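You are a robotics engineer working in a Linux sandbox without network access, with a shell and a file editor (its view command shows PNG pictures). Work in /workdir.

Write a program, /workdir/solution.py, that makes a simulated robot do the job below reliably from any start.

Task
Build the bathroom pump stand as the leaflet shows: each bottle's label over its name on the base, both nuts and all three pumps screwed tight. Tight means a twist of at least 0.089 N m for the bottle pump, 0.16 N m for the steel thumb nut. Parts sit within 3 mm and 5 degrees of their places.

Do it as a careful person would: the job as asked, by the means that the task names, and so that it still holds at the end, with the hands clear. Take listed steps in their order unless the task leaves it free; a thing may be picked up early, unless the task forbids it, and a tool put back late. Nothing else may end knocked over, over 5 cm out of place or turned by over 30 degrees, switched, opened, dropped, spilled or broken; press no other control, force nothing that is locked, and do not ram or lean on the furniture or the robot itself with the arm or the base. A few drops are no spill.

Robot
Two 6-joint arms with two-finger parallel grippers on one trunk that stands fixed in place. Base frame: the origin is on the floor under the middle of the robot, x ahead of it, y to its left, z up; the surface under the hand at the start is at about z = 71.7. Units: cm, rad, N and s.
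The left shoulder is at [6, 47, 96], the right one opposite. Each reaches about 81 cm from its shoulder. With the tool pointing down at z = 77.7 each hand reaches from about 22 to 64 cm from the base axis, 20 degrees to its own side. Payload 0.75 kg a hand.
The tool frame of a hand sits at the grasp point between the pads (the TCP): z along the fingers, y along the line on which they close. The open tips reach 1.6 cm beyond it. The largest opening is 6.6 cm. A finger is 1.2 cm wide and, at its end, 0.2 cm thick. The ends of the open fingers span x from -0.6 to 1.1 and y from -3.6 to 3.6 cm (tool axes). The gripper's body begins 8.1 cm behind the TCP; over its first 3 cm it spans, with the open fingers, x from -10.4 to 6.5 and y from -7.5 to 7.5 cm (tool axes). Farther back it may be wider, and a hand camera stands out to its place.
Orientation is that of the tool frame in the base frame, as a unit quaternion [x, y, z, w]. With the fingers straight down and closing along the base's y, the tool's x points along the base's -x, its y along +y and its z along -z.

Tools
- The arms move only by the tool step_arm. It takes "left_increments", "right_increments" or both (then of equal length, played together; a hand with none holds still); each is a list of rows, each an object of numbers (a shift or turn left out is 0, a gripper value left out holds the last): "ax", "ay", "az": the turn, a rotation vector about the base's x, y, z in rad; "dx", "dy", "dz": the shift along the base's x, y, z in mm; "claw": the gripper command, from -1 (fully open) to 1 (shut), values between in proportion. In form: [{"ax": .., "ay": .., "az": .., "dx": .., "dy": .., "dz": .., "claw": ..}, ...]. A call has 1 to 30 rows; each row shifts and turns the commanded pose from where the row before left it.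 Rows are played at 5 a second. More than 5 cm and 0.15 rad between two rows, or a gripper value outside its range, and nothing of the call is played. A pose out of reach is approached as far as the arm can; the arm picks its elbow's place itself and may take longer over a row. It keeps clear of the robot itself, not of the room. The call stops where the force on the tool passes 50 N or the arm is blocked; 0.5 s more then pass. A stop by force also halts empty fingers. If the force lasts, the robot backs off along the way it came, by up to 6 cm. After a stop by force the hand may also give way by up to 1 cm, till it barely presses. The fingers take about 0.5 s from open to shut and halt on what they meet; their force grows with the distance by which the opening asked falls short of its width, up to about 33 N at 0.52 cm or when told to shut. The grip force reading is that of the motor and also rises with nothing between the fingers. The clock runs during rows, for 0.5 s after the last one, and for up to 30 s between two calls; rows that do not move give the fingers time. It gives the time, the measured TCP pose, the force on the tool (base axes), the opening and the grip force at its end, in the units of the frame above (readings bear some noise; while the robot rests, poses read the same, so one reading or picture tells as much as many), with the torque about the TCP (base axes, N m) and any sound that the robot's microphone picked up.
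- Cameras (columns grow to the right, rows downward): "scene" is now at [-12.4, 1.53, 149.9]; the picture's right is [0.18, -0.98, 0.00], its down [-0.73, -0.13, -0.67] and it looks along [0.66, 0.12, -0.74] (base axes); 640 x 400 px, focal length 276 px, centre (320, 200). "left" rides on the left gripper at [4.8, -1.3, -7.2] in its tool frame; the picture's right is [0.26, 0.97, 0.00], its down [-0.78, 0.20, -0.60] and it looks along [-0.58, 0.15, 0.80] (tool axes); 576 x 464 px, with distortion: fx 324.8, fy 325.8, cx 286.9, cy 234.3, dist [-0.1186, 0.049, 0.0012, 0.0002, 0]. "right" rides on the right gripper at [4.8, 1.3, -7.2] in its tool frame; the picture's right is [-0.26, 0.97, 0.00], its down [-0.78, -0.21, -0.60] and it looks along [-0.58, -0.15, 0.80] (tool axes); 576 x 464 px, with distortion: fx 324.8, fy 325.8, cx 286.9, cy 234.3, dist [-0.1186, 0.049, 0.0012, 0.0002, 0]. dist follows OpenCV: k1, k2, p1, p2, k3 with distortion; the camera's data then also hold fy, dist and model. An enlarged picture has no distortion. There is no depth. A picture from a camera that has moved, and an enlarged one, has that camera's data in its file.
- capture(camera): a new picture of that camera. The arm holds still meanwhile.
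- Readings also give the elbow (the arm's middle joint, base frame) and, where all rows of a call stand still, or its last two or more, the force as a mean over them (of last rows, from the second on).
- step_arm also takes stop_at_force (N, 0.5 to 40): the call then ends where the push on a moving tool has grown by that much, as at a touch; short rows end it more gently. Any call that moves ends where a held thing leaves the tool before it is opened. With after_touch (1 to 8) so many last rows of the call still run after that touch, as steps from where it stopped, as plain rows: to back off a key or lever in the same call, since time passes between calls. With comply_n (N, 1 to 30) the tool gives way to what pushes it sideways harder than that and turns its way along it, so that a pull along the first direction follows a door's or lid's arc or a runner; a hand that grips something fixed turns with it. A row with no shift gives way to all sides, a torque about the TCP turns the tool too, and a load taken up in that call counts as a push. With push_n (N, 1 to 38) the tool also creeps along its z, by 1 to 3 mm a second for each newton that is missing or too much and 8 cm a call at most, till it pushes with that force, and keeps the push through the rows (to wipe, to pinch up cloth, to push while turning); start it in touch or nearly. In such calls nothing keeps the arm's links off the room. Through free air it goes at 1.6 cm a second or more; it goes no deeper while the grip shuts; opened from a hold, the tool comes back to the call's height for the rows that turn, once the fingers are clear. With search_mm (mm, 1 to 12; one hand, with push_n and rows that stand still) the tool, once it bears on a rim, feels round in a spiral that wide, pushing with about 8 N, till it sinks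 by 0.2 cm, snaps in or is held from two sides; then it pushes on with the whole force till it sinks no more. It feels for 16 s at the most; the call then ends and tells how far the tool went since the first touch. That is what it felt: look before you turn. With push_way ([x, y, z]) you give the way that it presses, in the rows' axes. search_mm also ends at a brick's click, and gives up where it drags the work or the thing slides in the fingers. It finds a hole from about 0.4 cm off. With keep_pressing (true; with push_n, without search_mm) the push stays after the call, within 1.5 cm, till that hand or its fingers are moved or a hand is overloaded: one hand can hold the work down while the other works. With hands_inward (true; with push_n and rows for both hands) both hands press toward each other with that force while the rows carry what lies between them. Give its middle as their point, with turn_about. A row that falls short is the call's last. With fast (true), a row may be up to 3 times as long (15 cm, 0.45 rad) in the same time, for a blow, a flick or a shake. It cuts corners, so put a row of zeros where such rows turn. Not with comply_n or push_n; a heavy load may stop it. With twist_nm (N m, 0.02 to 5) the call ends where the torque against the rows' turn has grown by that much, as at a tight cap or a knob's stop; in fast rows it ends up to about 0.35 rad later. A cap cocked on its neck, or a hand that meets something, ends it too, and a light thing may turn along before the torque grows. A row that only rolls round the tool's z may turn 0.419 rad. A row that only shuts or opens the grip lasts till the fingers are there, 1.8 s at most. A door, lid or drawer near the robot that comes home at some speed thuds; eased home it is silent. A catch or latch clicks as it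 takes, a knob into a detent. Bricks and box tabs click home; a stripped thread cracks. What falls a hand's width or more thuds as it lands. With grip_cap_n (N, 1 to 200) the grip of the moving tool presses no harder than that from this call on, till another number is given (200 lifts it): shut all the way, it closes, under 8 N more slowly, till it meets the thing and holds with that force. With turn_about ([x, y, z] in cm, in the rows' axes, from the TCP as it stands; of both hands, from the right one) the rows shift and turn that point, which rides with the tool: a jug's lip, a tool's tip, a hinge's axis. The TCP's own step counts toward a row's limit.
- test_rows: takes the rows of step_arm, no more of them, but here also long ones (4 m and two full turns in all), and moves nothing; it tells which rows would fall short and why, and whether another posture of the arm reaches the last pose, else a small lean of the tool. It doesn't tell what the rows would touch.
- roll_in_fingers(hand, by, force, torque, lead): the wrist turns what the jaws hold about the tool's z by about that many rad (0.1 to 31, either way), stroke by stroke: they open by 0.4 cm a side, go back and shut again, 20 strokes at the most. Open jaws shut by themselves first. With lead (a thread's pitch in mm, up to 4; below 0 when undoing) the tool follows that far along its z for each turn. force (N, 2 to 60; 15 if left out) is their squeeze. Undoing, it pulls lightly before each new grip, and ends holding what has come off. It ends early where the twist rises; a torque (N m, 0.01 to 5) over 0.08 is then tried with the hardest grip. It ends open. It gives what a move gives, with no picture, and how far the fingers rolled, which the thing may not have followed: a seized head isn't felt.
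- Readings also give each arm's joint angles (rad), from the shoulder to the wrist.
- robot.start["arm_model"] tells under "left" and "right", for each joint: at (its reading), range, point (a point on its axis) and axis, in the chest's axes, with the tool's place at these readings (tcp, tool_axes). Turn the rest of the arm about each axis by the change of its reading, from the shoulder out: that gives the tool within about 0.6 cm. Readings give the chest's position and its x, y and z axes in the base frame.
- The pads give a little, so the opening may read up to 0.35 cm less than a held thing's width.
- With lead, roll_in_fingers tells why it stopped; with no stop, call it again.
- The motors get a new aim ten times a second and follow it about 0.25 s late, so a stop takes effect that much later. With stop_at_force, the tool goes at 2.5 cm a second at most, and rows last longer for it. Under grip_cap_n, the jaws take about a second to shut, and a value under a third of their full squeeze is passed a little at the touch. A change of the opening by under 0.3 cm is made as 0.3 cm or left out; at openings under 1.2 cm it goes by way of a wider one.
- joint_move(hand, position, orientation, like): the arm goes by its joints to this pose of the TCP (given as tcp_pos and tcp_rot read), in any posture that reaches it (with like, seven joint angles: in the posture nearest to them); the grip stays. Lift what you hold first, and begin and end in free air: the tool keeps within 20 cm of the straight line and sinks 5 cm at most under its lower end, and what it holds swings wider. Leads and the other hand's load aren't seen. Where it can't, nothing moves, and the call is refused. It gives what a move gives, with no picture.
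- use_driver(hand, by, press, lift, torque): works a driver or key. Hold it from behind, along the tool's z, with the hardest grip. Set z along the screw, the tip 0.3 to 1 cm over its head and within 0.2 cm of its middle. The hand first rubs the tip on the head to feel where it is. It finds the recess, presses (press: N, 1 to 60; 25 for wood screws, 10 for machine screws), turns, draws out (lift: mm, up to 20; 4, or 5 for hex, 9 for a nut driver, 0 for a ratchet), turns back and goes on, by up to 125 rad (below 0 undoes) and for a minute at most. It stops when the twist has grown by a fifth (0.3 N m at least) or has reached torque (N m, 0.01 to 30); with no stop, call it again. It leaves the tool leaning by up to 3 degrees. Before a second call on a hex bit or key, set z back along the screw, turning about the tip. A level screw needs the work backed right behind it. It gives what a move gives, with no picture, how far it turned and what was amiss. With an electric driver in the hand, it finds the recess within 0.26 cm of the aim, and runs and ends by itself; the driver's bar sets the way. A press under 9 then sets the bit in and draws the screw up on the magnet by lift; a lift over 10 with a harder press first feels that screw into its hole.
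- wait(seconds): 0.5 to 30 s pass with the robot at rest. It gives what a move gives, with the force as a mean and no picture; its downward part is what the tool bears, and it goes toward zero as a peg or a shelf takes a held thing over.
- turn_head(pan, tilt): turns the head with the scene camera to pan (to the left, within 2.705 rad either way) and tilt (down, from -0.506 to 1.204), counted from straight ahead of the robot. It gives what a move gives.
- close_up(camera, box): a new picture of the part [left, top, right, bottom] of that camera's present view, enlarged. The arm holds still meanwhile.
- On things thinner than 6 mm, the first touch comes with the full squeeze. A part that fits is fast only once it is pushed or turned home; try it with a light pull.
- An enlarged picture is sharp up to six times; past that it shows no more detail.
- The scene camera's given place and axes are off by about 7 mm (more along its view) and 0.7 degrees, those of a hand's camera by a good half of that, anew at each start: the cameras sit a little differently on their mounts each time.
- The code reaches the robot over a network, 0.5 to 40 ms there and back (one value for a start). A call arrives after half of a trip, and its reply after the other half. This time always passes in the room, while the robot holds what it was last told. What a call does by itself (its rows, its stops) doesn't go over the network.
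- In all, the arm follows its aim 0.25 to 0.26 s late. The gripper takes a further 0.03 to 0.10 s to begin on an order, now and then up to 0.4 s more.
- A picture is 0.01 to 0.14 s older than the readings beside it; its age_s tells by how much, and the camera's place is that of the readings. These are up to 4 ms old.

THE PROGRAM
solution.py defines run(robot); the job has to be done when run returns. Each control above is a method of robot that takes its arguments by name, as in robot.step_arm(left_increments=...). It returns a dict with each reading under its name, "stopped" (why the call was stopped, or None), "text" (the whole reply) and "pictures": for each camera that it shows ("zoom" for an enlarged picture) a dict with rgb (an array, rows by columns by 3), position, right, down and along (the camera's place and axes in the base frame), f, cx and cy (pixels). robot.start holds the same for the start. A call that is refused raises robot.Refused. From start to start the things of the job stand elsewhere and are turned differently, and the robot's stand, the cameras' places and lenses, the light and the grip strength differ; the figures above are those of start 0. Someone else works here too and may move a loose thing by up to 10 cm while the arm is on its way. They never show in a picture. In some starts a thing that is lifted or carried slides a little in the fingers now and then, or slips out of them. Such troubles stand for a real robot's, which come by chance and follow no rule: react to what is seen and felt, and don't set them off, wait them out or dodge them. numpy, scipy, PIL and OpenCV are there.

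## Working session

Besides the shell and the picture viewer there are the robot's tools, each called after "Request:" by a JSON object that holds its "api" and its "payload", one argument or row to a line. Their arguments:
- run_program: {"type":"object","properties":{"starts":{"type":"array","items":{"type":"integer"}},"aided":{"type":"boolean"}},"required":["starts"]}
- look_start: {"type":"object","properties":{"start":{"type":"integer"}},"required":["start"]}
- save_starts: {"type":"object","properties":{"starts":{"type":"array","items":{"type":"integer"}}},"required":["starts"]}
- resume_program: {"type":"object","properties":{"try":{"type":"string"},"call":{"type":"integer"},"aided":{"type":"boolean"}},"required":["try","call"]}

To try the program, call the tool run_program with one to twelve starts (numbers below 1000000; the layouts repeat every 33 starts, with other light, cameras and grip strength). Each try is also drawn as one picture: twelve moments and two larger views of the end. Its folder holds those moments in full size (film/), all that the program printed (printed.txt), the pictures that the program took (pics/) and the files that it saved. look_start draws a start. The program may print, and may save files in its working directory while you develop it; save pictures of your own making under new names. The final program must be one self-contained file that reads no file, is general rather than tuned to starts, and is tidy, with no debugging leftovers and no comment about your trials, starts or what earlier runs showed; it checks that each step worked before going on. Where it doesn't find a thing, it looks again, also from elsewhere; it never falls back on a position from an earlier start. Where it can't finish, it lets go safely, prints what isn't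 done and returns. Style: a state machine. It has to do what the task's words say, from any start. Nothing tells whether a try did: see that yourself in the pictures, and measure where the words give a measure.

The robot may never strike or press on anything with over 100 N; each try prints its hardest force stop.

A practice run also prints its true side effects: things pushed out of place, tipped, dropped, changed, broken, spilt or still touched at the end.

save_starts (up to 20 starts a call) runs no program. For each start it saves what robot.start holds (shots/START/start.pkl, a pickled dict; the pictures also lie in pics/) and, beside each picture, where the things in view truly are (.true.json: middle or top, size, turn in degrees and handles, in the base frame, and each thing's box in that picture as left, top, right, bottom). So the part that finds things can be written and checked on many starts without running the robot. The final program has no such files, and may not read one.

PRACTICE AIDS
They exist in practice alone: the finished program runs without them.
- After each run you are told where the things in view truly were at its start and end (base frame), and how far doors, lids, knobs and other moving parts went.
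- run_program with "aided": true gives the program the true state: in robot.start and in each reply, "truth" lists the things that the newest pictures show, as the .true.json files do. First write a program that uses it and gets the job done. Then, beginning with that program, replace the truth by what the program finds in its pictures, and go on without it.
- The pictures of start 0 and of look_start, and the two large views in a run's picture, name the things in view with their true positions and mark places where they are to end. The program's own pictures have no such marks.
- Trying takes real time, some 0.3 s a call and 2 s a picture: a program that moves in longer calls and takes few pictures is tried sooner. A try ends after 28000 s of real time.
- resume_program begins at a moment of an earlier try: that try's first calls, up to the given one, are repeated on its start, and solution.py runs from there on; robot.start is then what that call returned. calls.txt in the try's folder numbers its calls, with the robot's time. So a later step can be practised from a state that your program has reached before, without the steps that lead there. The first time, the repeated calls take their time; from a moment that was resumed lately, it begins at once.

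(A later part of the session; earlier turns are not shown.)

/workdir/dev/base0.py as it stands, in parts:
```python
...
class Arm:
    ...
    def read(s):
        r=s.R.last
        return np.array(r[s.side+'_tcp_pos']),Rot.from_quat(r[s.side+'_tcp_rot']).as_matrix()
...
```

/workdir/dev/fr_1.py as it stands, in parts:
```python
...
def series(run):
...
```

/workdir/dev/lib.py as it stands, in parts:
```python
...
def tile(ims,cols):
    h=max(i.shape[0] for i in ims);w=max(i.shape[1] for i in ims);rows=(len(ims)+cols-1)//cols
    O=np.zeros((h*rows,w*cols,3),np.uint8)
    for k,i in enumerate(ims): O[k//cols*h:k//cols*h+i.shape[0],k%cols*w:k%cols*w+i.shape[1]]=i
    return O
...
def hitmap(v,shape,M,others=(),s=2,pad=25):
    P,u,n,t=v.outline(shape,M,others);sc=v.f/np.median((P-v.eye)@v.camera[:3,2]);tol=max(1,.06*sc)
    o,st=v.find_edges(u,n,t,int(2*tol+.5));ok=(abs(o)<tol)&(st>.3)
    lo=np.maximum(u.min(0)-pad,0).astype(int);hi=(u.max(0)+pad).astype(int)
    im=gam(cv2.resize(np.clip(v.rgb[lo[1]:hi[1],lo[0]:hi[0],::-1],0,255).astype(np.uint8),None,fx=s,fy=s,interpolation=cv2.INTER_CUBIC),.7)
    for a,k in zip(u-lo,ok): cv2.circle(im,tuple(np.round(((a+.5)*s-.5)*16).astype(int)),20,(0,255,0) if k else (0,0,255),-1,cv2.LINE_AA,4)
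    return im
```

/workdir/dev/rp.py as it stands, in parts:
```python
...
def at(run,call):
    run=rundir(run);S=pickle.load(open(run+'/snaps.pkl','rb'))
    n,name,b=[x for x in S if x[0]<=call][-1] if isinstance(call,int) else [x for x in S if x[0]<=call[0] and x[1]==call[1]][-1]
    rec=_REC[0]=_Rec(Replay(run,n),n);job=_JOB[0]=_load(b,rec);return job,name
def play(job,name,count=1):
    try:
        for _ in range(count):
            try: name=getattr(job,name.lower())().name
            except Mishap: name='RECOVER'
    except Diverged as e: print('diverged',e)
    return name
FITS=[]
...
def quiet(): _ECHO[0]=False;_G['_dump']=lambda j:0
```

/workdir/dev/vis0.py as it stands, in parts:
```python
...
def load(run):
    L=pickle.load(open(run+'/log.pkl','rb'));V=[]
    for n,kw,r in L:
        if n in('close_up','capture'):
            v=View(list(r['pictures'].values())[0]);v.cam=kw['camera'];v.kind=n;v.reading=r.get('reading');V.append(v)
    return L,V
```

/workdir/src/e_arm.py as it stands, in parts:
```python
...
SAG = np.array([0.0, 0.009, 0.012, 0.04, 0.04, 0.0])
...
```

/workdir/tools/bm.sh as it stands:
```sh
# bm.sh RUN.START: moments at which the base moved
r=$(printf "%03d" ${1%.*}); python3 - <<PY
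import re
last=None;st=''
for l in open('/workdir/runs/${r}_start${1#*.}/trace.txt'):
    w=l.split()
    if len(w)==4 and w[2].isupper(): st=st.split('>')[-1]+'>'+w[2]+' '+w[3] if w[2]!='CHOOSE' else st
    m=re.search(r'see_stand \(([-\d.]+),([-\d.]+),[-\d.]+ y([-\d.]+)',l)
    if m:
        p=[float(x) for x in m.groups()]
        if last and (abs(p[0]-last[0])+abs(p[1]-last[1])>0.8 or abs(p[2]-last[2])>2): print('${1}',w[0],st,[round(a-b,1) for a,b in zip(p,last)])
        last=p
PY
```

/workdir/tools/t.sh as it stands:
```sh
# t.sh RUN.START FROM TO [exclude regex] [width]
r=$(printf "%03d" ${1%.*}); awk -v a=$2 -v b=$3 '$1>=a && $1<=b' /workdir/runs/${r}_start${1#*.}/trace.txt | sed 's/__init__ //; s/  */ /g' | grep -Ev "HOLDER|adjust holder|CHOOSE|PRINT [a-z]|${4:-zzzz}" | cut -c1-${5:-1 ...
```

```bash
cd /workdir && cat > dev/fr_2.py <<'EOF'
__name__='x'
exec(open('/workdir/dev/fr_1.py').read())
run,a,b=sys.argv[1],int(sys.argv[2]),int(sys.argv[3])
S=series('/workdir/runs/%03d_start%s'%(int(run.split('.')[0]),run.split('.')[1]))
f=lambda v:' '.join('%4.0f'%x for x in v*1e3)
for side,R in S.items():
    for x in R:
        if a<=x['n']<=b:
            print(x['n'],side[0],'%2d'%(len(x['A'])-1),'daim',f(x['A'][-1]-x['A'][0]),'| dq',f(x['r']-x['r0']),'| e',f(x['aim']+SAG*x['w']-x['r']))
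EOF
python3 dev/fr_2.py 33.7 127 160; sh tools/t.sh 33.7 127 160 'fit<|lower' 125
```

```text
130 l  4 daim   -5   15   35   -8  -32    5 | dq   -0   17   16   -5  -28    7 | e   -1    8    8   -3   -3    3
134 l  2 daim   -0   12   -9    4  -12   -5 | dq   -0   14    0    4   -7    1 | e   -1    6   -1   -3   -8   -4
135 l  2 daim   -0   -9    0   -5   -6    0 | dq    0   -0   -0   -8  -12    0 | e   -1   -3   -0   -0   -2   -4
136 l  2 daim    0    0    0    8    6    0 | dq    0    0    0    9    7   -0 | e   -1   -3   -0   -1   -3   -4
137 l  2 daim    0    0    0   -7   -0    0 | dq   -0   -0    0   -0   -2   -2 | e   -1   -3   -1   -8   -1   -2
138 l  2 daim    0    0    0   -3    0    0 | dq    0    0   -0   -9    2    0 | e   -2   -3   -1   -2   -3   -2
139 l  6 daim   -0   42    0    8  -25    0 | dq   -0   16    0    6  -16   -1 | e   -1   23   -0    0  -11   -1
140 l  7 daim    0  -58   -0   -1   28    0 | dq    0  -13   -1    1   21    0 | e   -2  -22    0   -2   -5   -1
144 l  2 daim    0   -5    0   -3   -2    0 | dq   -0   -6   -1   -3   -8    0 | e   -1  -21    1   -3    2   -1
145 l  2 daim    0    9    0    5    3    0 | dq    0   -1    1    3    8   -0 | e   -1  -11    0   -1   -3   -1
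146 l  2 daim   -0    0    0   -5   -2   -0 | dq    0   -0    0    0    0    0 | e   -1  -11   -0   -6   -5   -1
147 l  2 daim    0    0    0   -2   -2    0 | dq   -1    1   -2   -3   -8    0 | e   -1  -12    2   -4    1   -1
148 l  2 daim   -0   -0    0    5    6   -0 | dq    0   -0    0    3    8   -0 | e   -1  -12    1   -2    0   -1
149 l  6 daim    0   46    0   -2  -28    0 | dq   -0   19    1   -1  -21    0 | e   -1   15    0   -2   -7   -1
150 l  7 daim    0  -58   -0    0   28   -0 | dq    0  -21    0    2   23    0 | e   -1  -21    0   -4   -2   -1
154 l  2 daim   -0    9    0   -3   -2    0 | dq   -0    0   -0   -3   -6    0 | e   -1  -13    0   -4    1   -1
155 l  6 daim    0   47    0    5  -26    0 | dq   -1   21    0    3  -18   -2 | e    0   14    0   -3   -7    1
157 l  1 daim    0   -0    0   -0   -0    0 | dq    0   -0    0   -0    0   -0 | e   -0    0   -0    0   -0    0
158 l  6 daim    0  -67  -60   -1  108    7 | dq    1  -50  -48   -2  101    5 | e   -0  -16  -12    1    7    2
 127 185 see_load (38.45,9.27,76.95 y106.2 t0.3) ERR[-0.13 0.59 0.04] y106 t0 open4.51 
 127 185 SEAT conditioner
 129 185 see_stand (38.55,9.38,71.92 y106.5 t0.0) ERR[-0.15 0.58 0.02] y106 t0 drift[-0.04 -0.02 0.02] 0.06 
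 131 187 see_load (38.48,9.49,75.63 y106.7 t0.3) ERR[-0.2 0.56 0.03] y106 t0 open4.51 
 133 187 see_stand (38.54,9.38,71.94 y106.5 t0.0) ERR[-0.16 0.58 0.04] y106 t0 drift[-0.05 -0.02 0.03] 0.05 
 138 192 steer 5 steps, miss d[0.08 0.13 -0.13|0.5 0.1 0.2] 
 139 193 press miss d[0.07 -0.08 0.85|0.3 0.3 0.2] F[-4.3, 5.0, 10.4] 
 140 195 press miss d[-0.18 0.12 -0.45|0.6 0.6 0.2] F[4.0, -3.5, -6.3] 
 141 195 see_load (38.35,9.50,74.79 y106.6 t0.8) ERR[-0.17 0.54 -0.01] y106 t1 open4.51 
 143 195 see_stand (38.54,9.37,71.95 y106.5 t0.0) ERR[-0.16 0.57 0.05] y106 t0 drift[-0.05 -0.03 0.05] 0.07 
 148 200 steer 5 steps, miss d[-0.04 0.01 0.08|0.2 0.4 0.2] 
 149 202 press miss d[0.11 -0.08 0.87|0.3 0.3 0.2] F[-2.6, 3.7, 5.0] 
 150 204 press miss d[-0.12 0.07 -0.06|0.3 0.4 0.2] F[3.7, -5.0, -5.4] 
 151 204 see_load (38.42,9.44,75.19 y106.7 t0.6) ERR[-0.13 0.61 -0.01] y106 t0 open4.51 
 153 204 see_stand (38.55,9.37,71.96 y106.5 t0.0) ERR[-0.15 0.57 0.06] y106 t0 drift[-0.04 -0.03 0.05] 0.08 
 154 205 steer 1 steps, miss d[0.06 0.00 0.13|0.2 0.2 0.2] 
 155 207 press miss d[0.10 -0.08 0.86|0.2 0.4 0.2] F[-4.8, 6.6, 5.5] 
 156 214 feel_in -0.01 clock: 213.8 left_tcp_pos: [38.77, 8.38, 83.59] left_tcp_rot: [-0.136, 0.991, -0.014, -0.002] left_wri
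 156 214 RELEASE conditioner
 160 216 see_stand (38.54,9.37,71.96 y106.5 t0.0) ERR[-0.16 0.56 0.06] y106 t0 drift[-0.04 -0.03 0.06] 0.09 
 160 216 fit_mounted conditioner (-0.03,0.04,0.63 y-0.2 t0.4) TRUE z0.8 y0 t0 
 160 216 REVIEW conditioner
```

```bash
cd /workdir && cat > dev/fr_3.py <<'EOF'
__name__='x'
exec(open('/workdir/dev/fr_1.py').read())
ALL=[]
for run in sorted(glob.glob('/workdir/runs/033_start*')):
    tr=open(run+'/trace.txt').read().split('\n');touch={int(l.split()[0]) for l in tr if ' press ' in l or ' twist ' in l or 'set_opening' in l}
    for side,R in series(run).items():
        for x in R:
            if x['seg']==0 and x['n'] not in touch: x['g']=run[-2:]+side[0];ALL.append(x)
pickle.dump(ALL,open('/tmp/fr.pkl','wb'))
G=sorted({x['g'] for x in ALL})
for j in range(6):
  for fast in (False,True):
    X=[];Y=[];gs=[]
    for x in ALL:
        d=x['r'][j]-x['r0'][j];s=np.sign(d)
        if x['fast']==fast and abs(d)>.006 and (np.diff(x['A'][-5:,j])*s>-1e-4).all():
            w=x['w'][j];X.append([s,s*abs(w),w]+[x['g']==g for g in G]);Y.append(x['aim'][j]-x['r'][j]);gs.append(x['g'])
    X=np.array(X,float);Y=np.array(Y)*1e3;W=np.ones(len(Y));gs=np.array(gs)
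    for _ in range(5):
        c=np.linalg.lstsq(X*W[:,None],Y*W)[0];res=Y-X@c;W=1/np.sqrt(1+(res/4)**2)
    per=[np.median((res*X[:,0])[gs==g]) for g in G if (gs==g).sum()>15]
    print(j,'fast' if fast else 'slow',len(Y),'f0 %.1f fw %.1f sag %.1f mad %.1f'%(c[0],c[1],-c[2],1.48*np.median(abs(res))),'per-arm',np.round(per,0).astype(int))
EOF
python3 dev/fr_3.py
```

```text
Traceback (most recent call last):
  File "/workdir/dev/fr_3.py", line 9, in <module>
    pickle.dump(ALL,open('/tmp/fr.pkl','wb'))
    ~~~~~~~~~~~^^^^^^^^^^^^^^^^^^^^^^^^^^^^^^
_pickle.PicklingError: Can't pickle <class 'x.Kinematics'>: import of module 'x' failed
```

```bash
cd /workdir && sed -i "s/^pickle.dump.*//" dev/fr_3.py && python3 dev/fr_3.py
```

```text
0 slow 154 f0 4.7 fw 0.0 sag -0.0 mad 2.5 per-arm [ 1 -2]
0 fast 770 f0 4.0 fw 0.0 sag -0.0 mad 3.4 per-arm [ 0 -1 -2  1  3  0  1  0  0  1  2  0  1 -1  0  0 -2 -1 -1  0 -1  0  0 -1]
1 slow 531 f0 2.5 fw 5.7 sag 9.2 mad 3.5 per-arm [-2 -1  0  0  1  0  0  1  1 -1  1 -1]
1 fast 742 f0 0.4 fw 6.7 sag 9.5 mad 4.6 per-arm [ 0  1  0  0 -1  1  0 -1  2  1  0  0  0  1  0 -2 -1 -2  1 -1  0  1  1 -1]
2 slow 402 f0 7.2 fw 0.1 sag 20.1 mad 5.1 per-arm [ 2 -1  1 -4 -1  0  3 -1 -1  0 -3]
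2 fast 793 f0 1.6 fw 6.8 sag 17.3 mad 5.8 per-arm [-1  3  0  0 -2  1  1 -2  3 -1 -1  0  0  1  1 -1  0 -1 -1  0  1 -4 -1  1]
3 slow 384 f0 0.8 fw 16.3 sag 58.9 mad 3.8 per-arm [-1  2  0  0 -1  1  0  0 -1  0]
3 fast 750 f0 1.3 fw 14.4 sag 39.7 mad 3.7 per-arm [ 0  1  1 -1  0  0  1 -2  0  1  0  0  1  0  0  0  0  1  1 -1  0  1  1]
4 slow 654 f0 0.9 fw 7.4 sag 13.8 mad 5.5 per-arm [ 2  0  0  0  0 -1 -1  0 -2  0  1  1  1]
4 fast 802 f0 1.2 fw 3.5 sag 18.4 mad 5.0 per-arm [ 2 -1  1  1  1 -1  1  0 -1  0  0  2  0  1  1 -1  0  0  0 -1 -3 -1 -1 -3]
5 slow 368 f0 4.8 fw -0.0 sag 0.0 mad 5.1 per-arm [-4  0 -1  1 -1 -1 -1  1  0  1]
5 fast 809 f0 6.2 fw -0.0 sag -0.0 mad 6.2 per-arm [-1  0 -1  1  7 -1  2 -2 -1  0 -1 -1  0  0  2  0  1 -1  0 -1  0 -1  1  1]
```

```bash
cd /workdir && python3 dev/fr_2.py 33.6 197 208; python3 dev/fr_2.py 33.8 290 302; sh tools/t.sh 33.8 290 300 'fit<|lower' 125;  sh tools/t.sh 33.11 222 234 'fit<' 125; python3 dev/fr_2.py 33.11 226 235
```

```text
197 l  6 daim   -0   50    0    8  -24   -0 | dq    1   12    1    8  -33   -4 | e   -1   21  -21   -3   15    7
199 l  4 daim    0  -29    0  -28   48   21 | dq    4   -6    4  -33   46   23 | e   -4  -24   -4    6    2   -2
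203 l  2 daim    0  -14   -0   -5   -3   -5 | dq    1   -8   13   -4   -5    1 | e   -5  -29  -18    5    5   -8
204 l  2 daim    0  -12   -0    6  -10  -20 | dq    1   -6    0   -1    1  -11 | e   -5  -35  -18   12   -7  -17
205 l 11 daim   -0   44 -481 -117  398  220 | dq   -1  -38 -370 -103  351  178 | e   -5   47 -129   -3   40   25
290 r  2 daim   -0    9    0   -8    1   21 | dq    0   -0    1    3   -2    3 | e    0  -10  -10   -3    7   14
291 r  2 daim   -0    0    0   -8    1    8 | dq    0   -0    0  -12    2   11 | e   -0   -9  -10    1    6   12
292 r  4 daim   -6   27    0   15   -9  -21 | dq   -1    3    0   10   -7   -4 | e   -5   15  -10    6    4   -5
294 r  4 daim   -0   11  -54  -30   72   17 | dq   -4    8  -36  -21   75   -6 | e    4    4  -18   -9   -3   23
298 r  2 daim    0  -23    9   10  -14   -5 | dq   -0    0    0    2    3    0 | e    4  -20   -9   -1  -20   18
299 r  2 daim    0   -5   -0    8  -17    0 | dq    0    0    5   10  -18  -10 | e    4  -25  -15   -3  -19   28
300 r  2 daim    0   -7    0   -3   -6   -0 | dq   -0   -0   11   -2  -15    1 | e    4  -32  -26   -4  -10   27
301 r  9 daim    0  -31  -90  -45   95   63 | dq    0  -40  -51  -34   84   46 | e    4  -23  -65  -15    1   44
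 291 325 steer 3 steps, miss d[0.02 -0.03 -0.11|-1.0 0.3 -0.1] 
 292 327 press miss d[0.07 0.07 1.06|-0.5 0.5 -0.2] F[-8.0, -8.5, 1.6] 
 293 345 feel_in 2.37 clock: 344.6 left_tcp_pos: [16.5, 60.96, 107.84] left_tcp_rot: [-0.418, 0.908, 0.006, -0.012] left_wris
 294 346 press miss d[-0.10 -0.28 -0.84|-0.7 0.2 0.6] F[-6.7, -8.0, 4.7] 
 295 346 see_load (43.94,17.96,86.92 y75.5 t1.2) ERR[ 0.04 -0.34 -0.03] y-104 t1 open4.69 
 297 346 see_stand (44.07,18.28,72.81 y-104.8 t0.0) ERR[-0.03 -0.33 -0.09] y-104 t0 drift[ 0. -0.08 -0.06] 0.02 
 300 349 !! SEAT plate Mishap('the hand is held back') @ take_stock<follow<steer<_aim<seat
 300 349 RECOVER plate
 222 257 see_load (33.28,-2.82,76.58 y129.1 t0.7) ERR[-0.27 0.11 -0.02] y130 t1 open4.48 
 224 257 see_stand (32.69,-3.12,73.01 y128.9 t0.0) ERR[-0.21 0.08 0.01] y129 t0 drift[-0.01 -0.02 0.01] 0.07 
 228 261 steer 4 steps, miss d[-0.03 -0.00 0.04|0.0 0.7 0.2] 
 229 263 press miss d[-0.06 -0.23 1.08|-0.2 0.6 0.1] F[1.2, 0.2, 6.1] 
 229 263 lower to 0.50 at 1.58 
 230 265 press miss d[-0.27 0.13 -0.19|0.3 0.9 0.1] F[3.9, -7.3, -5.0] 
 230 265 lower to 2.50 at 2.31 
 231 265 see_load (32.37,-2.98,76.11 y129.0 t1.2) ERR[-0.3 0.08 0.01] y130 t1 open4.48 
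 233 265 see_stand (32.69,-3.12,73.01 y128.9 t0.0) ERR[-0.21 0.08 0.01] y129 t0 drift[-0.01 -0.02 0.01] 0.08 
 234 266 !! SEAT conditioner Mishap('the hand is held back') @ take_stock<follow<steer<_aim<seat
 234 266 RECOVER conditioner
226 l  2 daim   -0  -22    0   -5   -2   -0 | dq    0    1    1   -3   -4    2 | e    8  -25  -18    4  -10   -5
227 l  2 daim    0   -4    0    4   -0    0 | dq    0   -0    2   -0    1    0 | e    8  -29  -20    8  -11   -5
228 l  2 daim    0   -5    0    1   -2    0 | dq    0   -6    1    2   -3   -1 | e    8  -28  -21    8   -9   -5
229 l  6 daim    0   50    0   -2  -22   -0 | dq    2    9    8   -0  -21   -0 | e    6   13  -29    6  -10   -4
230 l  7 daim   -0  -53   -0   -0   23    0 | dq   -0  -13    1    1   21   -0 | e    6  -27  -30    4   -8   -4
234 l  2 daim    0    9    0   -8   -9   -0 | dq   -0    0   -0   -7   -7    0 | e    6  -18  -30    2  -10   -4
235 l  9 daim  148   52 -126   -7   73  149 | dq  149   12  -83   -2   47  143 | e    5   23  -72   -3   16    2
```

```bash
cd /workdir && sh tools/t.sh 33.11 1028 1053 'lower|press|listcomp' 110 | grep -E 'fit<|!!|SEAT'; cat > dev/q_1.py <<'EOF'
exec(open('/workdir/dev/rp.py').read());quiet()
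ims=[]
for r,c in (('33.11',(1154,'GRIP')),('33.2',(641,'RELEASE')),('33.4',(555,'TURN'))):
    job,name=at(r,c);del FITS[:]
    play(job,name)
    print([(round(f[0].quality,2),f[0].count) for f in FITS])
    f,shape,guess,views,others=FITS[0]
    ims.append(hitmap(views[0],shape,guess,others,1.5,60))
cv2.imwrite('/workdir/v/a.png',tile(ims,3))
EOF
OMP_NUM_THREADS=1 python3 dev/q_1.py 2>&1 | tail -3
```

```text
1028 1058 fit<see_load> PUMP q0.81 n142 d[-0.29 0.03 -0.18|-0.0 -0.9 -0.2] 
1028 1058 SEAT pump2
1030 1058 fit<_track_stand> q0.55 n422 d[-0.16 0.02 0.00|-0.0 0.0 0.1] 
1030 1058 fit<_track_stand> q0.55 n422 d[0.28 -0.52 0.00|-0.0 0.0 0.1] 
1030 1058 fit<_track_stand> q0.42 n414 d[-0.20 0.26 -0.00|-0.0 0.0 0.1] 
1030 1058 fit<_track_stand> q0.46 n445 d[0.22 0.34 0.00|-0.0 0.0 1.5] 
1030 1058 fit<_track_stand> q0.42 n426 d[-0.42 -0.16 0.00|-0.0 -0.0 0.1] 
1030 1058 fit<see_stand> q0.88 n146 d[0.21 0.00 0.00|-0.0 0.0 -0.1] 
1030 1058 fit<see_stand> PUMP q0.75 n142 d[-0.24 0.05 -0.01|-0.0 -0.1 -0.1] 
1032 1060 fit<see_load> PUMP q0.68 n97 d[-0.01 -0.00 -0.01|0.2 0.8 -0.2] 
1033 1060 fit<see_load> PUMP q0.83 n141 d[-0.31 0.02 -0.18|-0.2 -0.8 -0.1] 
1035 1060 fit<_track_stand> q0.60 n422 d[-0.03 0.00 0.00|-0.0 -0.0 0.1] 
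1035 1060 fit<_track_stand> q0.36 n461 d[0.30 -0.16 -0.00|-0.0 0.0 0.0] 
1035 1060 fit<_track_stand> q0.38 n412 d[-0.06 0.28 -0.00|-0.0 0.0 -0.0] 
1035 1060 fit<_track_stand> q0.23 n510 d[-0.13 -0.06 0.00|-0.0 -0.0 -0.6] 
1035 1060 fit<_track_stand> q0.40 n420 d[-0.26 -0.18 0.00|-0.0 -0.0 -0.0] 
1035 1060 fit<see_stand> q0.79 n160 d[0.06 0.01 0.00|-0.0 0.0 -0.1] 
1035 1060 fit<see_stand> PUMP q0.78 n142 d[-0.21 0.04 -0.00|-0.0 -0.1 -0.1] 
1042 1072 fit<see_load> PUMP q0.71 n93 d[-0.01 0.00 -0.01|-0.3 0.3 -0.1] 
1043 1072 fit<see_load> PUMP q0.53 n91 d[-0.32 0.02 -0.26|0.8 1.4 -0.0] 
1045 1072 fit<_track_stand> q0.45 n377 d[0.07 -0.01 0.00|-0.0 0.0 -0.1] 
1045 1072 fit<_track_stand> q0.26 n439 d[0.28 -0.08 0.00|-0.0 0.0 -0.1] 
1045 1072 fit<_track_stand> q0.37 n369 d[0.04 0.20 -0.00|-0.0 0.0 -0.1] 
1045 1072 fit<_track_stand> q0.22 n478 d[-0.06 -0.01 0.00|-0.0 -0.0 -1.2] 
1045 1072 fit<_track_stand> q0.36 n373 d[-0.22 -0.17 0.00|-0.0 -0.0 -0.1] 
1045 1072 !! SEAT pump2 Mishap("the stand isn't where it was") @ see_stand<_aim<seat
1049 1075 fit<_track_stand> q0.52 n359 d[0.13 0.04 0.00|-0.0 0.0 0.2] 
1049 1075 fit<_track_stand> q0.31 n413 d[0.35 -0.17 -0.00|-0.0 0.0 -0.1] 
1049 1075 fit<_track_stand> q0.37 n372 d[0.06 0.18 0.00|-0.0 0.0 -0.1] 
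1049 1075 fit<_track_stand> q0.23 n475 d[-0.02 0.01 0.00|-0.0 -0.0 -1.1] 
1049 1075 fit<_track_stand> q0.38 n363 d[-0.22 -0.17 0.00|-0.0 -0.0 -0.1] 
1049 1075 fit<see_stand> q0.77 n269 d[-0.14 0.02 0.01|-0.0 0.1 -0.2] 
1049 1075 fit<_fit_mounted> PUMP_BODY q0.62 n170 d[-0.08 0.02 0.18|0.5 0.1 0.0] 
1049 1075 fit<_fit_mounted> PUMP_BODY q0.31 n171 d[-0.05 -0.04 -0.03|-0.4 -0.6 -0.0] 
1049 1075 fit<_fit_mounted> PUMP_BODY q0.61 n170 d[-0.08 0.02 0.21|0.5 0.1 0.0] 
1049 1075 fit<_fit_mounted> PUMP_BODY q0.37 n170 d[0.15 0.17 -0.18|-0.6 -0.1 0.0] 
1049 1075 fit<_fit_mounted> PUMP_BODY q0.26 n170 d[0.00 0.17 -0.06|-0.6 0.4 0.0] 
1049 1075 fit<_fit_mounted> PUMP_BODY q0.32 n174 d[-0.10 0.10 0.04|-0.1 0.8 -0.0] 
1049 1075 fit<_fit_mounted> PUMP_BODY q0.36 n171 d[-0.16 -0.11 0.15|0.1 -0.2 0.0] 
1049 1075 fit<_fit_mounted> PUMP_BODY q0.24 n172 d[-0.05 -0.13 -0.04|-0.3 -0.5 -0.0] 
1049 1075 fit<_fit_mounted> PUMP_BODY q0.23 n172 d[-0.06 -0.17 0.02|0.2 0.1 0.0] 
1049 1075 fit<_fit_mounted> PUMP_BODY q0.42 n173 d[0.06 -0.25 -0.11|1.0 0.4 -0.0] 
1049 1075 fit<_fit_mounted> PUMP_BODY q0.40 n173 d[0.06 0.05 0.02|-0.4 1.0 -0.0] 
1049 1075 fit<_fit_mounted> PUMP q0.64 n196 d[-0.00 0.01 -0.00|0.2 -0.0 -2.7] 
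1053 1080 fit<_track_stand> q0.46 n366 d[-0.07 -0.04 0.00|-0.0 0.0 -0.3] 
1053 1080 fit<_track_stand> q0.33 n419 d[0.21 -0.19 -0.00|-0.0 0.0 -0.3] 
1053 1080 fit<_track_stand> q0.36 n380 d[-0.05 0.11 0.00|-0.0 0.0 -0.3] 
1053 1080 fit<_track_stand> q0.30 n438 d[0.13 0.19 0.00|-0.0 -0.0 -0.2] 
1053 1080 fit<_track_stand> q0.36 n360 d[-0.35 -0.21 0.00|-0.0 -0.0 -0.3] 
1053 1080 !! GRIP pump2 Mishap("the stand isn't where it was") @ see_stand<see_mounted<_still_mounted<grip
[(np.float64(0.44), 354), (np.float64(0.33), 400), (np.float64(0.38), 366), (np.float64(0.22), 446), (np.float64(0.35), 361)]
[(np.float64(0.24), 530), (np.float64(0.22), 528), (np.float64(0.15), 542), (np.float64(0.16), 499), (np.float64(0.29), 539)]
[(np.float64(0.21), 585), (np.float64(0.22), 593), (np.float64(0.15), 596), (np.float64(0.28), 606), (np.float64(0.18), 596)]
```

View /workdir/v/a.png

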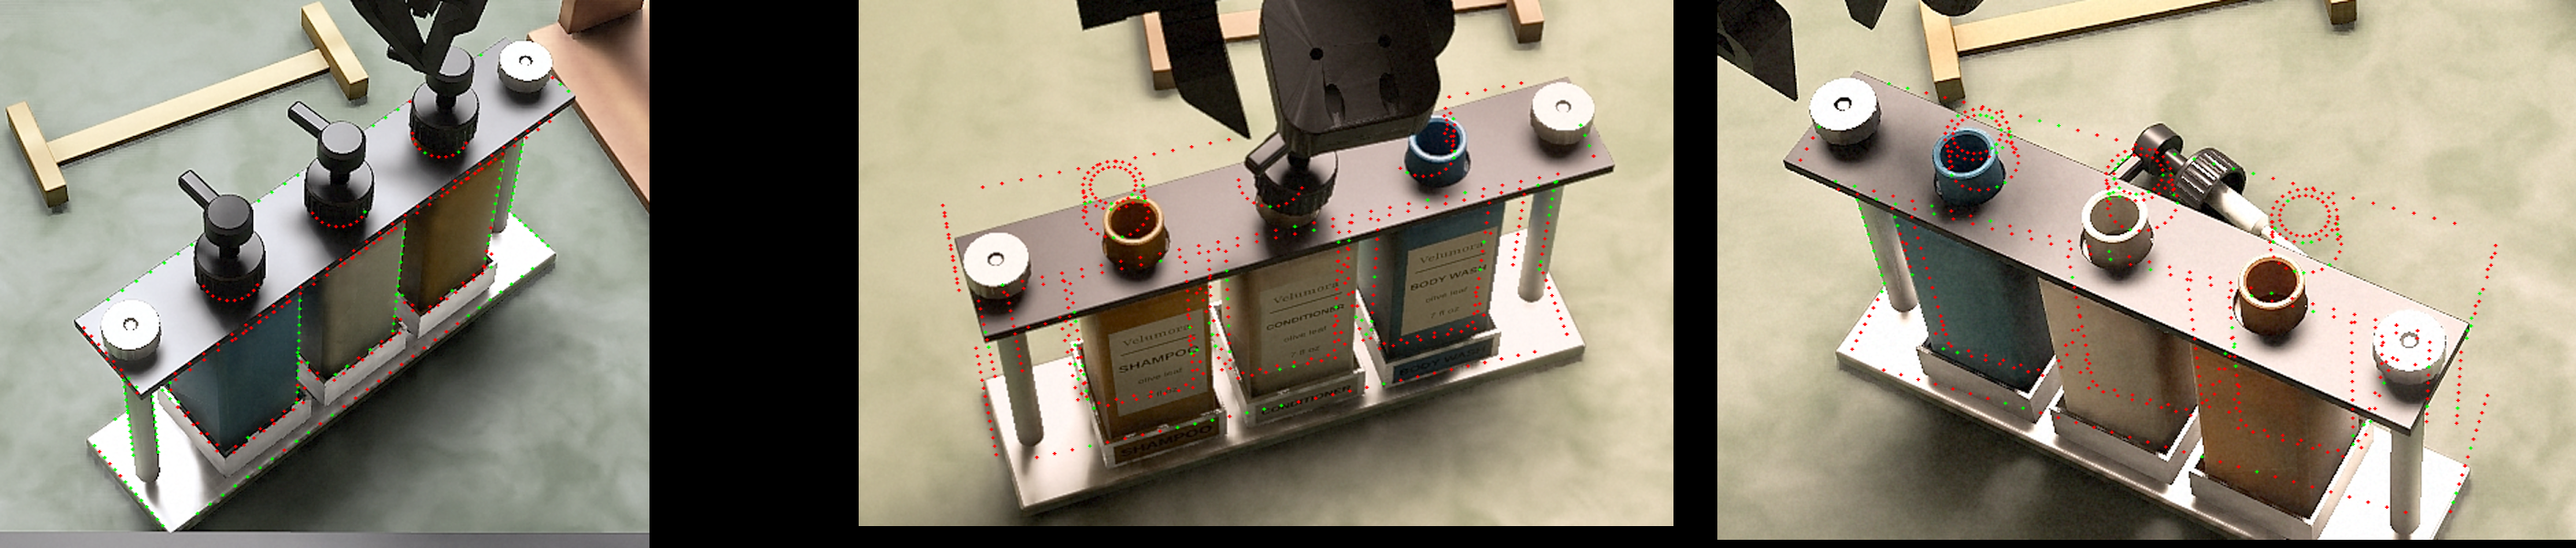

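```bash
cd /workdir && sh tools/bm.sh 33.4; sh tools/t.sh 33.4 535 555 'fit<' 100 | sed 's/twist //; s/torque //' | tr '\n' ';' | cut -c1-1500; echo; echo; sh tools/t.sh 33.2 598 672 'fit<|lower|adjust' 135
```

```text
33.4 578 CARRY pump1>SEAT pump1 [-1.6, 0.9, -9.3]
33.4 772 GRIP pump1>TURN pump1 [-0.2, 0.2, -4.5]
33.4 1192 GRIP pump0>TURN pump0 [-0.3, 0.1, -2.5]
33.4 1206 GRIP pump0>TURN pump0 [-0.2, 0.1, -3.9]
 535 606 0.20 0.10 z84.31 ; 536 606 0.20 0.06 z84.31 ; 537 607 0.20 0.03 z84.29 ; 538 608 0.20 0.07 z84.29 ; 539 608 0.20 0.02 z84.30 ; 540 609 0.20 0.07 z84.29 ; 541 610 0.20 0.07 z84.29 ; 542 611 0.20 0.06 z84.30 ; 543 612 0.20 0.08 z84.29 ; 544 612 0.20 0.08 z84.30 ; 545 613 0.20 0.03 z84.29 ; 546 614 0.20 0.11 z84.30 ; 547 614 0.20 0.26 z84.30 ; 548 615 0.07 0.34 z84.29 ; 549 616 0.07 0.27 z84.29 ; 550 617 0.07 0.33 z84.28 ; 551 618 0.07 0.48 z84.27 ; 551 618 screw 4.28 True total 37.9 tight True idle 0.109 ; 555 620 !! TURN nut1 Mishap("the stand isn't where it was") @ see_stand<see_mounted<_still_mounted<; 555 620 RECOVER nut1;


 600 662 see_stand (35.07,0.17,71.69 y-76.2 t0.0) ERR[ 0.07 -0.23 -0.01] y-76 t0 drift[-0.01 -0.11 -0. ] 0.14 
 600 662 fit_mounted pump2 (-0.10,0.05,13.68 y-107.1 t0.9) TRUE z13.7 y-108 t0 
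 601 664 steer 0 steps, miss d[-0.11 -0.02 -0.16|-0.2 0.2 0.1] 
 604 668 steer 2 steps, miss d[0.08 0.06 0.09|0.1 -0.2 0.1] 
 604 668 LIFT pump2
 605 669 set_opening right 0.0 -> 2.94 grip33.5 
 606 670 press miss d[0.09 0.12 0.09|0.8 -0.6 0.0] F[6.1, 10.0, -2.7] 
 608 670 see_stand (35.08,0.17,71.71 y-76.1 t0.0) ERR[ 0.08 -0.23 0.01] y-76 t0 drift[ 0. -0.11 0.01] 0.22 
 609 672 twist -1.90 torque -0.11 z87.21 
 609 672 SEAT pump2
 611 672 see_stand (35.13,0.25,71.68 y-76.2 t0.0) ERR[ 0.13 -0.15 -0.02] y-76 t0 drift[ 0.05 -0.03 -0.02] 0.16 
 614 674 see_load (35.37,0.26,87.05 y-74.8 t0.6) ERR[ 0.15 -0.25 0.16] y-75 t1 open2.94 
 616 674 see_stand (35.13,0.24,71.68 y-76.1 t0.0) ERR[ 0.13 -0.16 -0.02] y-76 t0 drift[ 0.05 -0.04 -0.02] 0.23 
 617 675 steer 1 steps, miss d[-0.02 0.02 -0.05|-0.0 0.2 -0.1] 
 618 676 press miss d[0.14 0.22 1.11|0.2 -0.3 -0.0] F[-3.0, -5.3, 4.4] 
 619 678 press miss d[-0.01 0.03 0.02|0.1 -0.0 -0.1] F[4.9, 6.6, -3.2] 
 621 678 see_load (35.13,0.26,86.78 y-74.5 t0.1) ERR[ 0.14 -0.24 0.18] y-75 t1 open2.94 
 623 678 see_stand (35.13,0.24,71.67 y-76.1 t0.0) ERR[ 0.13 -0.16 -0.03] y-76 t0 drift[ 0.05 -0.04 -0.02] 0.26 
 624 679 steer 1 steps, miss d[0.03 0.05 0.04|0.1 -0.1 -0.1] 
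 625 681 press miss d[0.05 0.02 0.75|-0.3 0.1 -0.0] F[-4.0, -5.8, 1.6] 
 626 683 press miss d[-0.05 -0.12 -0.07|-0.3 0.2 -0.1] F[8.2, 11.8, -2.3] 
 628 683 see_load (35.07,0.12,86.63 y-74.6 t0.3) ERR[ 0.08 -0.28 0.03] y-75 t1 open2.94 
 630 683 see_stand (35.11,0.22,71.64 y-76.1 t0.0) ERR[ 0.11 -0.18 -0.06] y-76 t0 drift[ 0.03 -0.06 -0.06] 0.28 
 634 687 steer 4 steps, miss d[-0.02 0.03 -0.10|-0.2 0.0 -0.2] 
 635 688 press miss d[0.12 0.15 0.65|-0.2 -0.1 -0.2] F[-9.1, -13.0, 3.6] 
 636 706 feel_in 0.24 clock: 705.7 left_tcp_pos: [17.8, 60.38, 108.56] left_tcp_rot: [-0.418, 0.908, -0.031, 0.013] left_wrist_force: [
 637 707 press miss d[0.12 0.25 0.68|0.7 -0.7 0.1] F[7.2, 10.5, 16.0] 
 637 707 RELEASE pump2
 641 710 !! RELEASE pump2 Mishap("the stand isn't where it was") @ see_stand<see_mounted<_still_mounted<release
 641 710 RECOVER pump2
 643 716 REVIEW pump2
 649 716 find leaflet(73,-15) holder(45,-37) base(34,-0) pump0(32,-45) pump1(46,-54) pump2? cpu5
 649 716 EXPLORE pump2
 651 724 find leaflet(73,-15) holder(45,-37) base(34,-0) pump0(32,-45) pump1(46,-54) pump2(60,-16) 
 651 724 EXAMINE pump2
 656 735 examine pump2 None w0.00 frontTrue 
 656 735 !! EXAMINE pump2 Mishap("the pump isn't where it was thought") @ examine
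 656 735 RECOVER pump2
 657 740 REVIEW pump2
 663 740 find leaflet(73,-15) holder(45,-37) base(34,-0) pump0(32,-45) pump1(46,-54) pump2? 
 663 740 EXPLORE pump2
 665 746 find leaflet(73,-15) holder(45,-37) base(34,-0) pump0(32,-45) pump1(46,-54) pump2(62,-15) 
 665 746 EXAMINE pump2
 669 751 examine pump2 None w0.00 frontTrue 
 669 751 !! EXAMINE pump2 Mishap("the pump isn't where it was thought") @ examine
 669 751 RECOVER pump2
 670 756 REVIEW pump2
```

```bash
cd /workdir && sh tools/t.sh 33.2 795 852 'fit<|lower|adjust|find' 128; python3 dev/fr_2.py 33.2 805 820
```

```text
 800 952 steer 3 steps, miss d[0.08 0.02 -0.28|-0.2 -0.9 -0.0] 
 804 956 steer 3 steps, miss d[0.02 0.00 0.04|0.0 0.3 -0.1] 
 805 957 set_opening right 0.0 -> 2.92 grip33.2 
 806 959 CARRY pump0
 808 959 see_load (37.96,-23.26,76.45 y0.5 t90.9) ERR[-0.14 -0.11 0.22] y90 t90 open2.92 
 811 963 see_load (33.94,-0.70,98.85 y153.6 t1.0) ERR[-0.21 -0.22 -0.14] y152 t1 open2.92 
 811 963 SEAT pump0
 813 963 see_stand (33.88,-0.40,71.69 y-71.7 t0.0) ERR[-0.12 -0.2 -0.01] y-72 t0 drift[0. 0. 0.] 0.00 
 816 965 see_load (34.12,-0.39,97.25 y153.4 t1.1) ERR[-0.21 -0.13 -0.14] y152 t1 open2.92 
 818 965 see_stand (33.88,-0.40,71.69 y-71.8 t0.0) ERR[-0.12 -0.2 -0.01] y-72 t0 drift[0. 0. 0.] 0.00 
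 820 967 !! SEAT pump0 Mishap('the hand is held back') @ take_stock<follow<steer<_aim<seat
 820 967 RECOVER pump0
 826 967 CARRY pump0
 828 967 see_load (34.33,-0.32,97.20 y152.9 t0.7) ERR[-0.27 -0.07 -0.2 ] y152 t0 open2.92 
 828 967 route pump0 held bold - -> r w3.0 t60 o2.2 c1.6 slot0 
 831 970 see_load (34.11,-0.43,97.26 y152.5 t0.6) ERR[-0.27 -0.07 -0.14] y151 t1 open2.92 
 831 970 SEAT pump0
 833 970 see_stand (33.87,-0.40,71.69 y-71.8 t0.0) ERR[-0.13 -0.2 -0.01] y-72 t0 drift[0. 0. 0.] 0.00 
 836 972 see_load (34.04,-0.33,97.19 y152.8 t0.6) ERR[-0.31 -0.07 -0.2 ] y152 t1 open2.92 
 838 972 see_stand (33.88,-0.40,71.69 y-72.1 t0.0) ERR[-0.12 -0.2 -0.01] y-72 t0 drift[0. 0. 0.] 0.00 
 841 975 !! SEAT pump0 Mishap('the hand is held back') @ take_stock<follow<steer<_aim<seat
 841 975 RECOVER pump0
 847 975 CARRY pump0
 849 975 see_load (34.10,-0.14,97.16 y152.8 t0.7) ERR[-0.25 -0.03 -0.25] y152 t1 open2.92 
 849 975 route pump0 held aside bold None cpu22
 849 975 route pump0 held aside bold None cpu23
 849 975 !! CARRY pump0 Mishap('there is no place for the pump') @ _replan<carry
 849 975 RECOVER pump0
 849 975 PUT_BACK pump0
 850 1008 !! PUT_BACK pump0 Mishap('stopped in row 5 (right hand): the held thing left the tool; the commanded pose is now the m
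 850 1008 RECOVER pump0
 852 1012 REVIEW pump0
805 r  1 daim    0    0    0    0    0    0 | dq   -0   -0   -0   -1    5    0 | e   14    1  -66  -21   79   32
806 r  8 daim   -1  -75   19   -4   58   23 | dq   -1  -68   19   -2   51   18 | e   15   -6  -65  -23   86   37
809 r 15 daim  881 -342   -8 -1413 -251 1407 | dq  899 -385   42 -1485 -216 1532 | e   -3   37 -113   58   54  -88
814 r  5 daim    2   38   26   -2  -12   30 | dq    1   35    4  -21   -9   37 | e   -2   40  -90   76   50  -95
819 r  2 daim   -5   13   -9   22   -0   -5 | dq   -2    6   -9    1    3   -3 | e   -5   47  -90   98   47  -96
820 r  2 daim   -0    9    1   29    1    1 | dq   -4    1   -7   11    0   -4 | e   -2   55  -83  115   48  -91
```

```bash
cd /workdir && sh tools/t.sh 33.6 615 665 'fit<|lower|adjust|twist' 118 | head -40; echo ==7; sh tools/t.sh 33.7 322 337 'fit<|lower|adjust|twist' 118; echo ==8; sh tools/t.sh 33.8 228 238 'fit<|lower' 118; echo ==14; sh tools/t.sh 33.14 958 975 'fit<|lower' 118
```

```text
 617 711 steer 3 steps, miss d[0.08 0.04 0.10|0.1 -0.8 -1.2] 
 617 711 TURN nut0
 618 712 set_opening left 0.0 -> 2.36 grip32.7 
 619 713 press miss d[-0.00 0.00 0.24|0.0 0.0 -0.0] F[-7.8, 7.9, 5.5] 
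 624 718 screw 5.60 False total 11.2 tight False idle 0.135 
 627 724 steer 1 steps, miss d[0.05 0.05 -0.06|-0.1 -0.8 0.2] 
 627 724 TURN nut0
 628 724 set_opening left 0.0 -> 2.36 grip33.3 
 629 726 press miss d[0.01 0.00 0.24|0.2 0.1 0.0] F[-11.2, 11.3, 6.2] 
 634 731 screw 5.60 False total 16.8 tight False idle 0.135 
 637 736 steer 1 steps, miss d[-0.02 0.04 -0.10|0.2 -0.5 -0.2] 
 637 736 TURN nut0
 638 737 set_opening left 0.0 -> 0.0 grip23.1 
 638 737 !! TURN nut0 Mishap("the fingers didn't close on the nut") @ turn
 638 737 RECOVER nut0
 641 744 REVIEW nut0
 647 744 find leaflet(75,13) holder(49,-28) base(43,-7) nut0? pump0(29,1) pump1(46,-42) pump2(32,-27) cpu3
 647 744 EXPLORE nut0
 649 751 find leaflet(75,13) holder(49,-28) base(43,-7) nut0? pump0(29,1) pump1(46,-42) pump2(32,-27) 
 649 751 EXPLORE nut0
 652 758 find leaflet(75,13) holder(49,-28) base(43,-7) nut0? pump0(29,1) pump1(46,-42) pump2(32,-27) 
 652 758 EXPLORE nut0
 655 765 find leaflet(75,13) holder(49,-28) base(43,-7) nut0? pump0(29,1) pump1(46,-42) pump2(32,-27) 
 655 765 EXPLORE nut0
 657 767 find leaflet(75,13) holder(49,-28) base(43,-7) nut0? pump0(29,1) pump1(46,-42) pump2(32,-27) 
 657 767 EXPLORE nut0
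 660 774 find leaflet(75,13) holder(49,-28) base(43,-7) nut0? pump0(29,1) pump1(46,-42) pump2(32,-27) 
 660 774 EXPLORE nut0
 662 776 find leaflet(75,13) holder(49,-28) base(43,-7) nut0? pump0(29,1) pump1(46,-42) pump2(32,-27) 
 662 776 EXPLORE nut0
 665 780 find leaflet(75,13) holder(49,-28) base(43,-7) nut0? pump0(29,1) pump1(46,-42) pump2(32,-27) 
 665 780 EXPLORE nut0
==7
 325 370 see_stand (38.70,9.50,71.91 y106.5 t0.0) ERR[0. 0.7 0.01] y106 t0 drift[0.1 0.11 0. ] 0.10 
 325 370 fit_mounted nut0 (-11.57,0.03,13.22 y-75.0 t0.6) TRUE z13.2 y-157 t0 
 334 377 steer 1 steps, miss d[0.08 0.03 -0.07|0.0 0.4 -0.2] 
 336 380 !! GRIP nut0 Mishap('the fingers have met something') @ reach<grip
 336 380 RECOVER nut0
==8
 230 260 adjust plate True (52.47,-2.99,74.33 y83.2 t0.3) ERR[-0.13 -0.39 -0.12] y-96 t0 
 234 265 steer 3 steps, miss d[0.14 0.01 0.24|0.1 -0.2 -0.1] 
 236 268 steer 1 steps, miss d[0.02 0.04 -0.02|0.3 0.5 -0.6] 
 237 269 set_opening right 0.0 -> 4.73 grip33.0 
 238 272 !! GRASP plate Mishap('stopped in row 8 (right hand): the held thing left the tool; the commanded pose is now
 238 272 RECOVER plate
==14
 960 1032 steer 3 steps, miss d[0.06 0.08 0.31|0.6 -0.4 0.2] 
 965 1037 steer 4 steps, miss d[0.06 0.18 0.50|0.9 -0.4 -0.1] 
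 965 1037 TURN pump0
 966 1039 set_opening right 0.0 -> 2.92 grip12.6 
 967 1040 press miss d[0.01 -0.00 0.24|-0.0 -0.0 -0.0] F[-2.0, -2.2, 2.0] 
 968 1041 twist 1.20 torque 0.08 z86.96 
 969 1043 !! TURN pump0 Mishap('stopped in row 3 (right hand): the held thing left the tool; the commanded pose is now
 969 1043 RECOVER pump0
 972 1050 REVIEW pump0
```

```bash
cd /workdir && sh tools/t.sh 33.6 573 638 'fit<|lower|adjust|TURN' 105 | sed 's/twist //; s/torque //' | grep -v '0.10 .0' | tr '\n' ';' | cut -c1-2300; echo; python3 - <<'EOF'
import pickle
s,L=pickle.load(open('/workdir/runs/033_start6/log.pkl','rb'))
for x in L:
    if x[0] in (594,595,596,644,645,646) and 'truth' in x[3]: print(x[0],[(t['centre'],t['tilt']) for t in x[3]['truth'] if t['name'].startswith('steel')])
EOF
sh tools/t.sh 33.14 940 968 'fit<|lower|twist' 118; python3 dev/fr_2.py 33.14 958 967
```

```text
 573 667 see_load (40.35,7.15,88.59 y33.6 t0.6) ERR[-0.04 0.15 -0.01] y109 t1 open2.38 ; 573 667 SEAT nut0; 575 667 see_stand (41.32,-4.46,72.42 y-86.4 t0.0) ERR[ 0.02 0.04 -0.08] y-87 t0 drift[-0.05 -0.14 -0. ] ; 577 669 see_load (40.67,7.02,87.23 y33.4 t0.1) ERR[-0.03 0.12 -0.07] y109 t1 open2.38 ; 579 669 see_stand (41.31,-4.45,72.42 y-86.6 t0.0) ERR[ 0.01 0.05 -0.08] y-87 t0 drift[-0.07 -0.14 -0.01]; 582 672 steer 3 steps, miss d[-0.02 0.05 0.09|0.1 0.3 -0.0] ; 583 674 press miss d[-0.04 -0.03 0.10|-0.6 0.7 -0.0] F[-8.6, -11.9, 2.3] ; 583 674 RELEASE nut0; 587 676 see_stand (41.32,-4.46,72.42 y-86.5 t0.0) ERR[ 0.02 0.04 -0.08] y-87 t0 drift[-0.06 -0.15 -0.01]; 587 676 fit_mounted nut0 (-11.59,0.02,13.07 y120.0 t0.9) TRUE z13.2 y-165 t0 ; 587 676 GRIP nut0; 587 676 stroke nut0 l w2.4 t0 o1.4 c0.0 slot-12 [-0.1 5.6] for [6.28] ; 592 685 see_stand (41.42,-4.52,72.43 y-86.5 t0.0) ERR[ 0.12 -0.02 -0.07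] y-87 t0 drift[ 0.04 -0.21 0. ] ; 592 685 fit_mounted nut0 (-11.61,-0.04,13.17 y120.0 t0.2) TRUE z13.2 y-165 t0 ; 593 686 0.10 0.16 z90.69 ; 594 687 0.10 0.15 z90.67 ; 595 688 0.10 0.14 z90.68 ; 596 688 0.10 0.10 z90.65 ; 601 692 steer 1 steps, miss d[0.06 -0.04 0.14|0.7 0.4 0.2] ; 604 696 steer 2 steps, miss d[-0.08 0.04 0.03|-0.2 -0.2 0.1] ; 605 697 set_opening left 0.0 -> 2.33 grip32.8 ; 606 698 press miss d[-0.00 0.00 0.24|0.0 0.0 -0.0] F[-1.8, 1.7, 5.1] ; 607 699 1.20 0.22 z85.59 ; 608 700 0.07 0.12 z85.59 ; 609 701 1.20 0.10 z85.56 ; 610 702 1.20 0.17 z85.50 ; 611 703 1.20 0.14 z85.51 ; 612 704 0.73 0.19 z85.52 ; 612 704 screw 5.60 False total 5.6 tight False idle 0.135 ; 614 708 -5.60 -0.15 z85.60 ; 617 711 steer 3 steps, miss d[0.08 0.04 0.10|0.1 -0.8 -1.2] ; 618 712 set_opening left 0.0 -> 2.36 grip32.7 ; 619 713 press miss d[-0.00 0.00 0.24|0.0 0.0 -0.0] F[-7.8, 7.9, 5.5] ; 620 714 1.20 0.15 z85.57 ; 621 715 1.20 0.07 z85.50 ; 622 716 1.20 0.14 z85.44 ; 623 718 1.20 0.16 z85.41 ; 624 718 0.80 0.23 z85.42 ; 624 718 screw 5.60 False total 11.2 tight False idle 0.135 ; 626 723 -5.60 -0.13 z85.39 ; 627 724 steer 1 steps, miss d[0.05 0.05 -0.06|-0.1 -0.8 0.2] ; 628 724 set_opening left 0.0 -> 2.36 grip33.3 ; 629 726 press miss d[0.01 0.00 0.24|0.2 0.1 0.0] F[-11.2, 11.3, 6.2] ; 630 727 1.20 0.13 z85.33 ; 631 728 1.20 0.14 z85.27 ; 632 729 1.20 0.12 z85.21 ; 

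594 [([40.6, 6.9, 86.3], 0), ([42.0, -16.0, 85.7], 0)]
595 [([40.6, 6.9, 86.3], 0), ([42.0, -16.0, 85.7], 0)]
596 [([40.6, 6.9, 86.3], 0), ([42.0, -16.0, 85.7], 0)]
644 [([43.3, 4.2, 86.0], 0), ([43.2, -18.8, 85.7], 0)]
645 [([43.3, 4.2, 86.0], 0), ([43.2, -18.8, 85.7], 0)]
646 [([43.3, 4.2, 86.0], 0), ([43.2, -18.8, 85.7], 0)]
 940 1013 press miss d[0.06 -0.00 0.53|0.6 -0.1 0.2] F[7.1, 19.0, 3.1] 
 941 1014 press miss d[0.07 0.00 0.67|0.6 -0.1 0.0] F[0.9, -0.6, 0.6] 
 941 1014 RELEASE pump0
 945 1016 see_stand (29.63,10.39,72.74 y94.8 t0.0) ERR[-0.37 -0.11 0.04] y95 t0 drift[-0.07 0.12 -0. ] 0.13 
 945 1016 fit_mounted pump0 (-6.16,0.03,13.79 y1.7 t0.8) TRUE z13.7 y3 t0 
 945 1016 GRIP pump0
 945 1016 stroke pump0 r w3.0 t0 o1.4 c0.0 slot-6 [-0.7 5. ] for [6.28] 
 948 1020 see_stand (29.80,10.38,72.74 y94.8 t0.0) ERR[-0.2 -0.12 0.04] y95 t0 drift[0.1 0.11 0. ] 0.05 
 948 1020 fit_mounted pump0 (-6.18,-0.01,13.75 y2.5 t0.6) TRUE z13.7 y3 t0 
 960 1032 steer 3 steps, miss d[0.06 0.08 0.31|0.6 -0.4 0.2] 
 965 1037 steer 4 steps, miss d[0.06 0.18 0.50|0.9 -0.4 -0.1] 
 965 1037 TURN pump0
 966 1039 set_opening right 0.0 -> 2.92 grip12.6 
 967 1040 press miss d[0.01 -0.00 0.24|-0.0 -0.0 -0.0] F[-2.0, -2.2, 2.0] 
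958 r  2 daim    5  -12   -9   -3  -10    0 | dq    0  -15   -5   -2  -16    1 | e    0  -17    6   -0    3    2
959 r  2 daim    0    9    0    4   12   -0 | dq   -0   -1    2    4   21   -1 | e    0   -8    4   -0   -6    2
960 r  2 daim    0    0   -0   -6  -10    0 | dq   -0   -0   -0   -4  -15    0 | e    0   -8    4   -3   -1    2
961 r  5 daim   -0   25   70    5  -65    8 | dq   -0   11   61   -0  -62    4 | e    0    7   13    2   -5    6
962 r  2 daim    0    7   -9    1   -2   -5 | dq    0   11    1    3   -0   -0 | e    0    2    3    0   -7    1
963 r  2 daim   -0  -23    0   -5   -2   -0 | dq   -0    0   -0   -5   -3    2 | e    0  -21    4    0   -5   -1
964 r  2 daim   -0   -5   -0    6   -0    0 | dq   -0   -1    0    4    2   -2 | e    0  -25    4    2   -7    1
965 r  2 daim   -0   -4    0   -4   -1   -0 | dq    0  -17    7   -0  -15    2 | e   -0  -12   -3   -1    7   -1
966 r  1 daim    0    0    0    0    0    0 | dq   -2   -1    1   -2    3    0 | e    2  -11   -5    0    4   -1
967 r  2 daim    0   22   -0   -7    2   -0 | dq   -0    0   -0   -0   -0   -0 | e    2   11   -5   -6    6   -1
```

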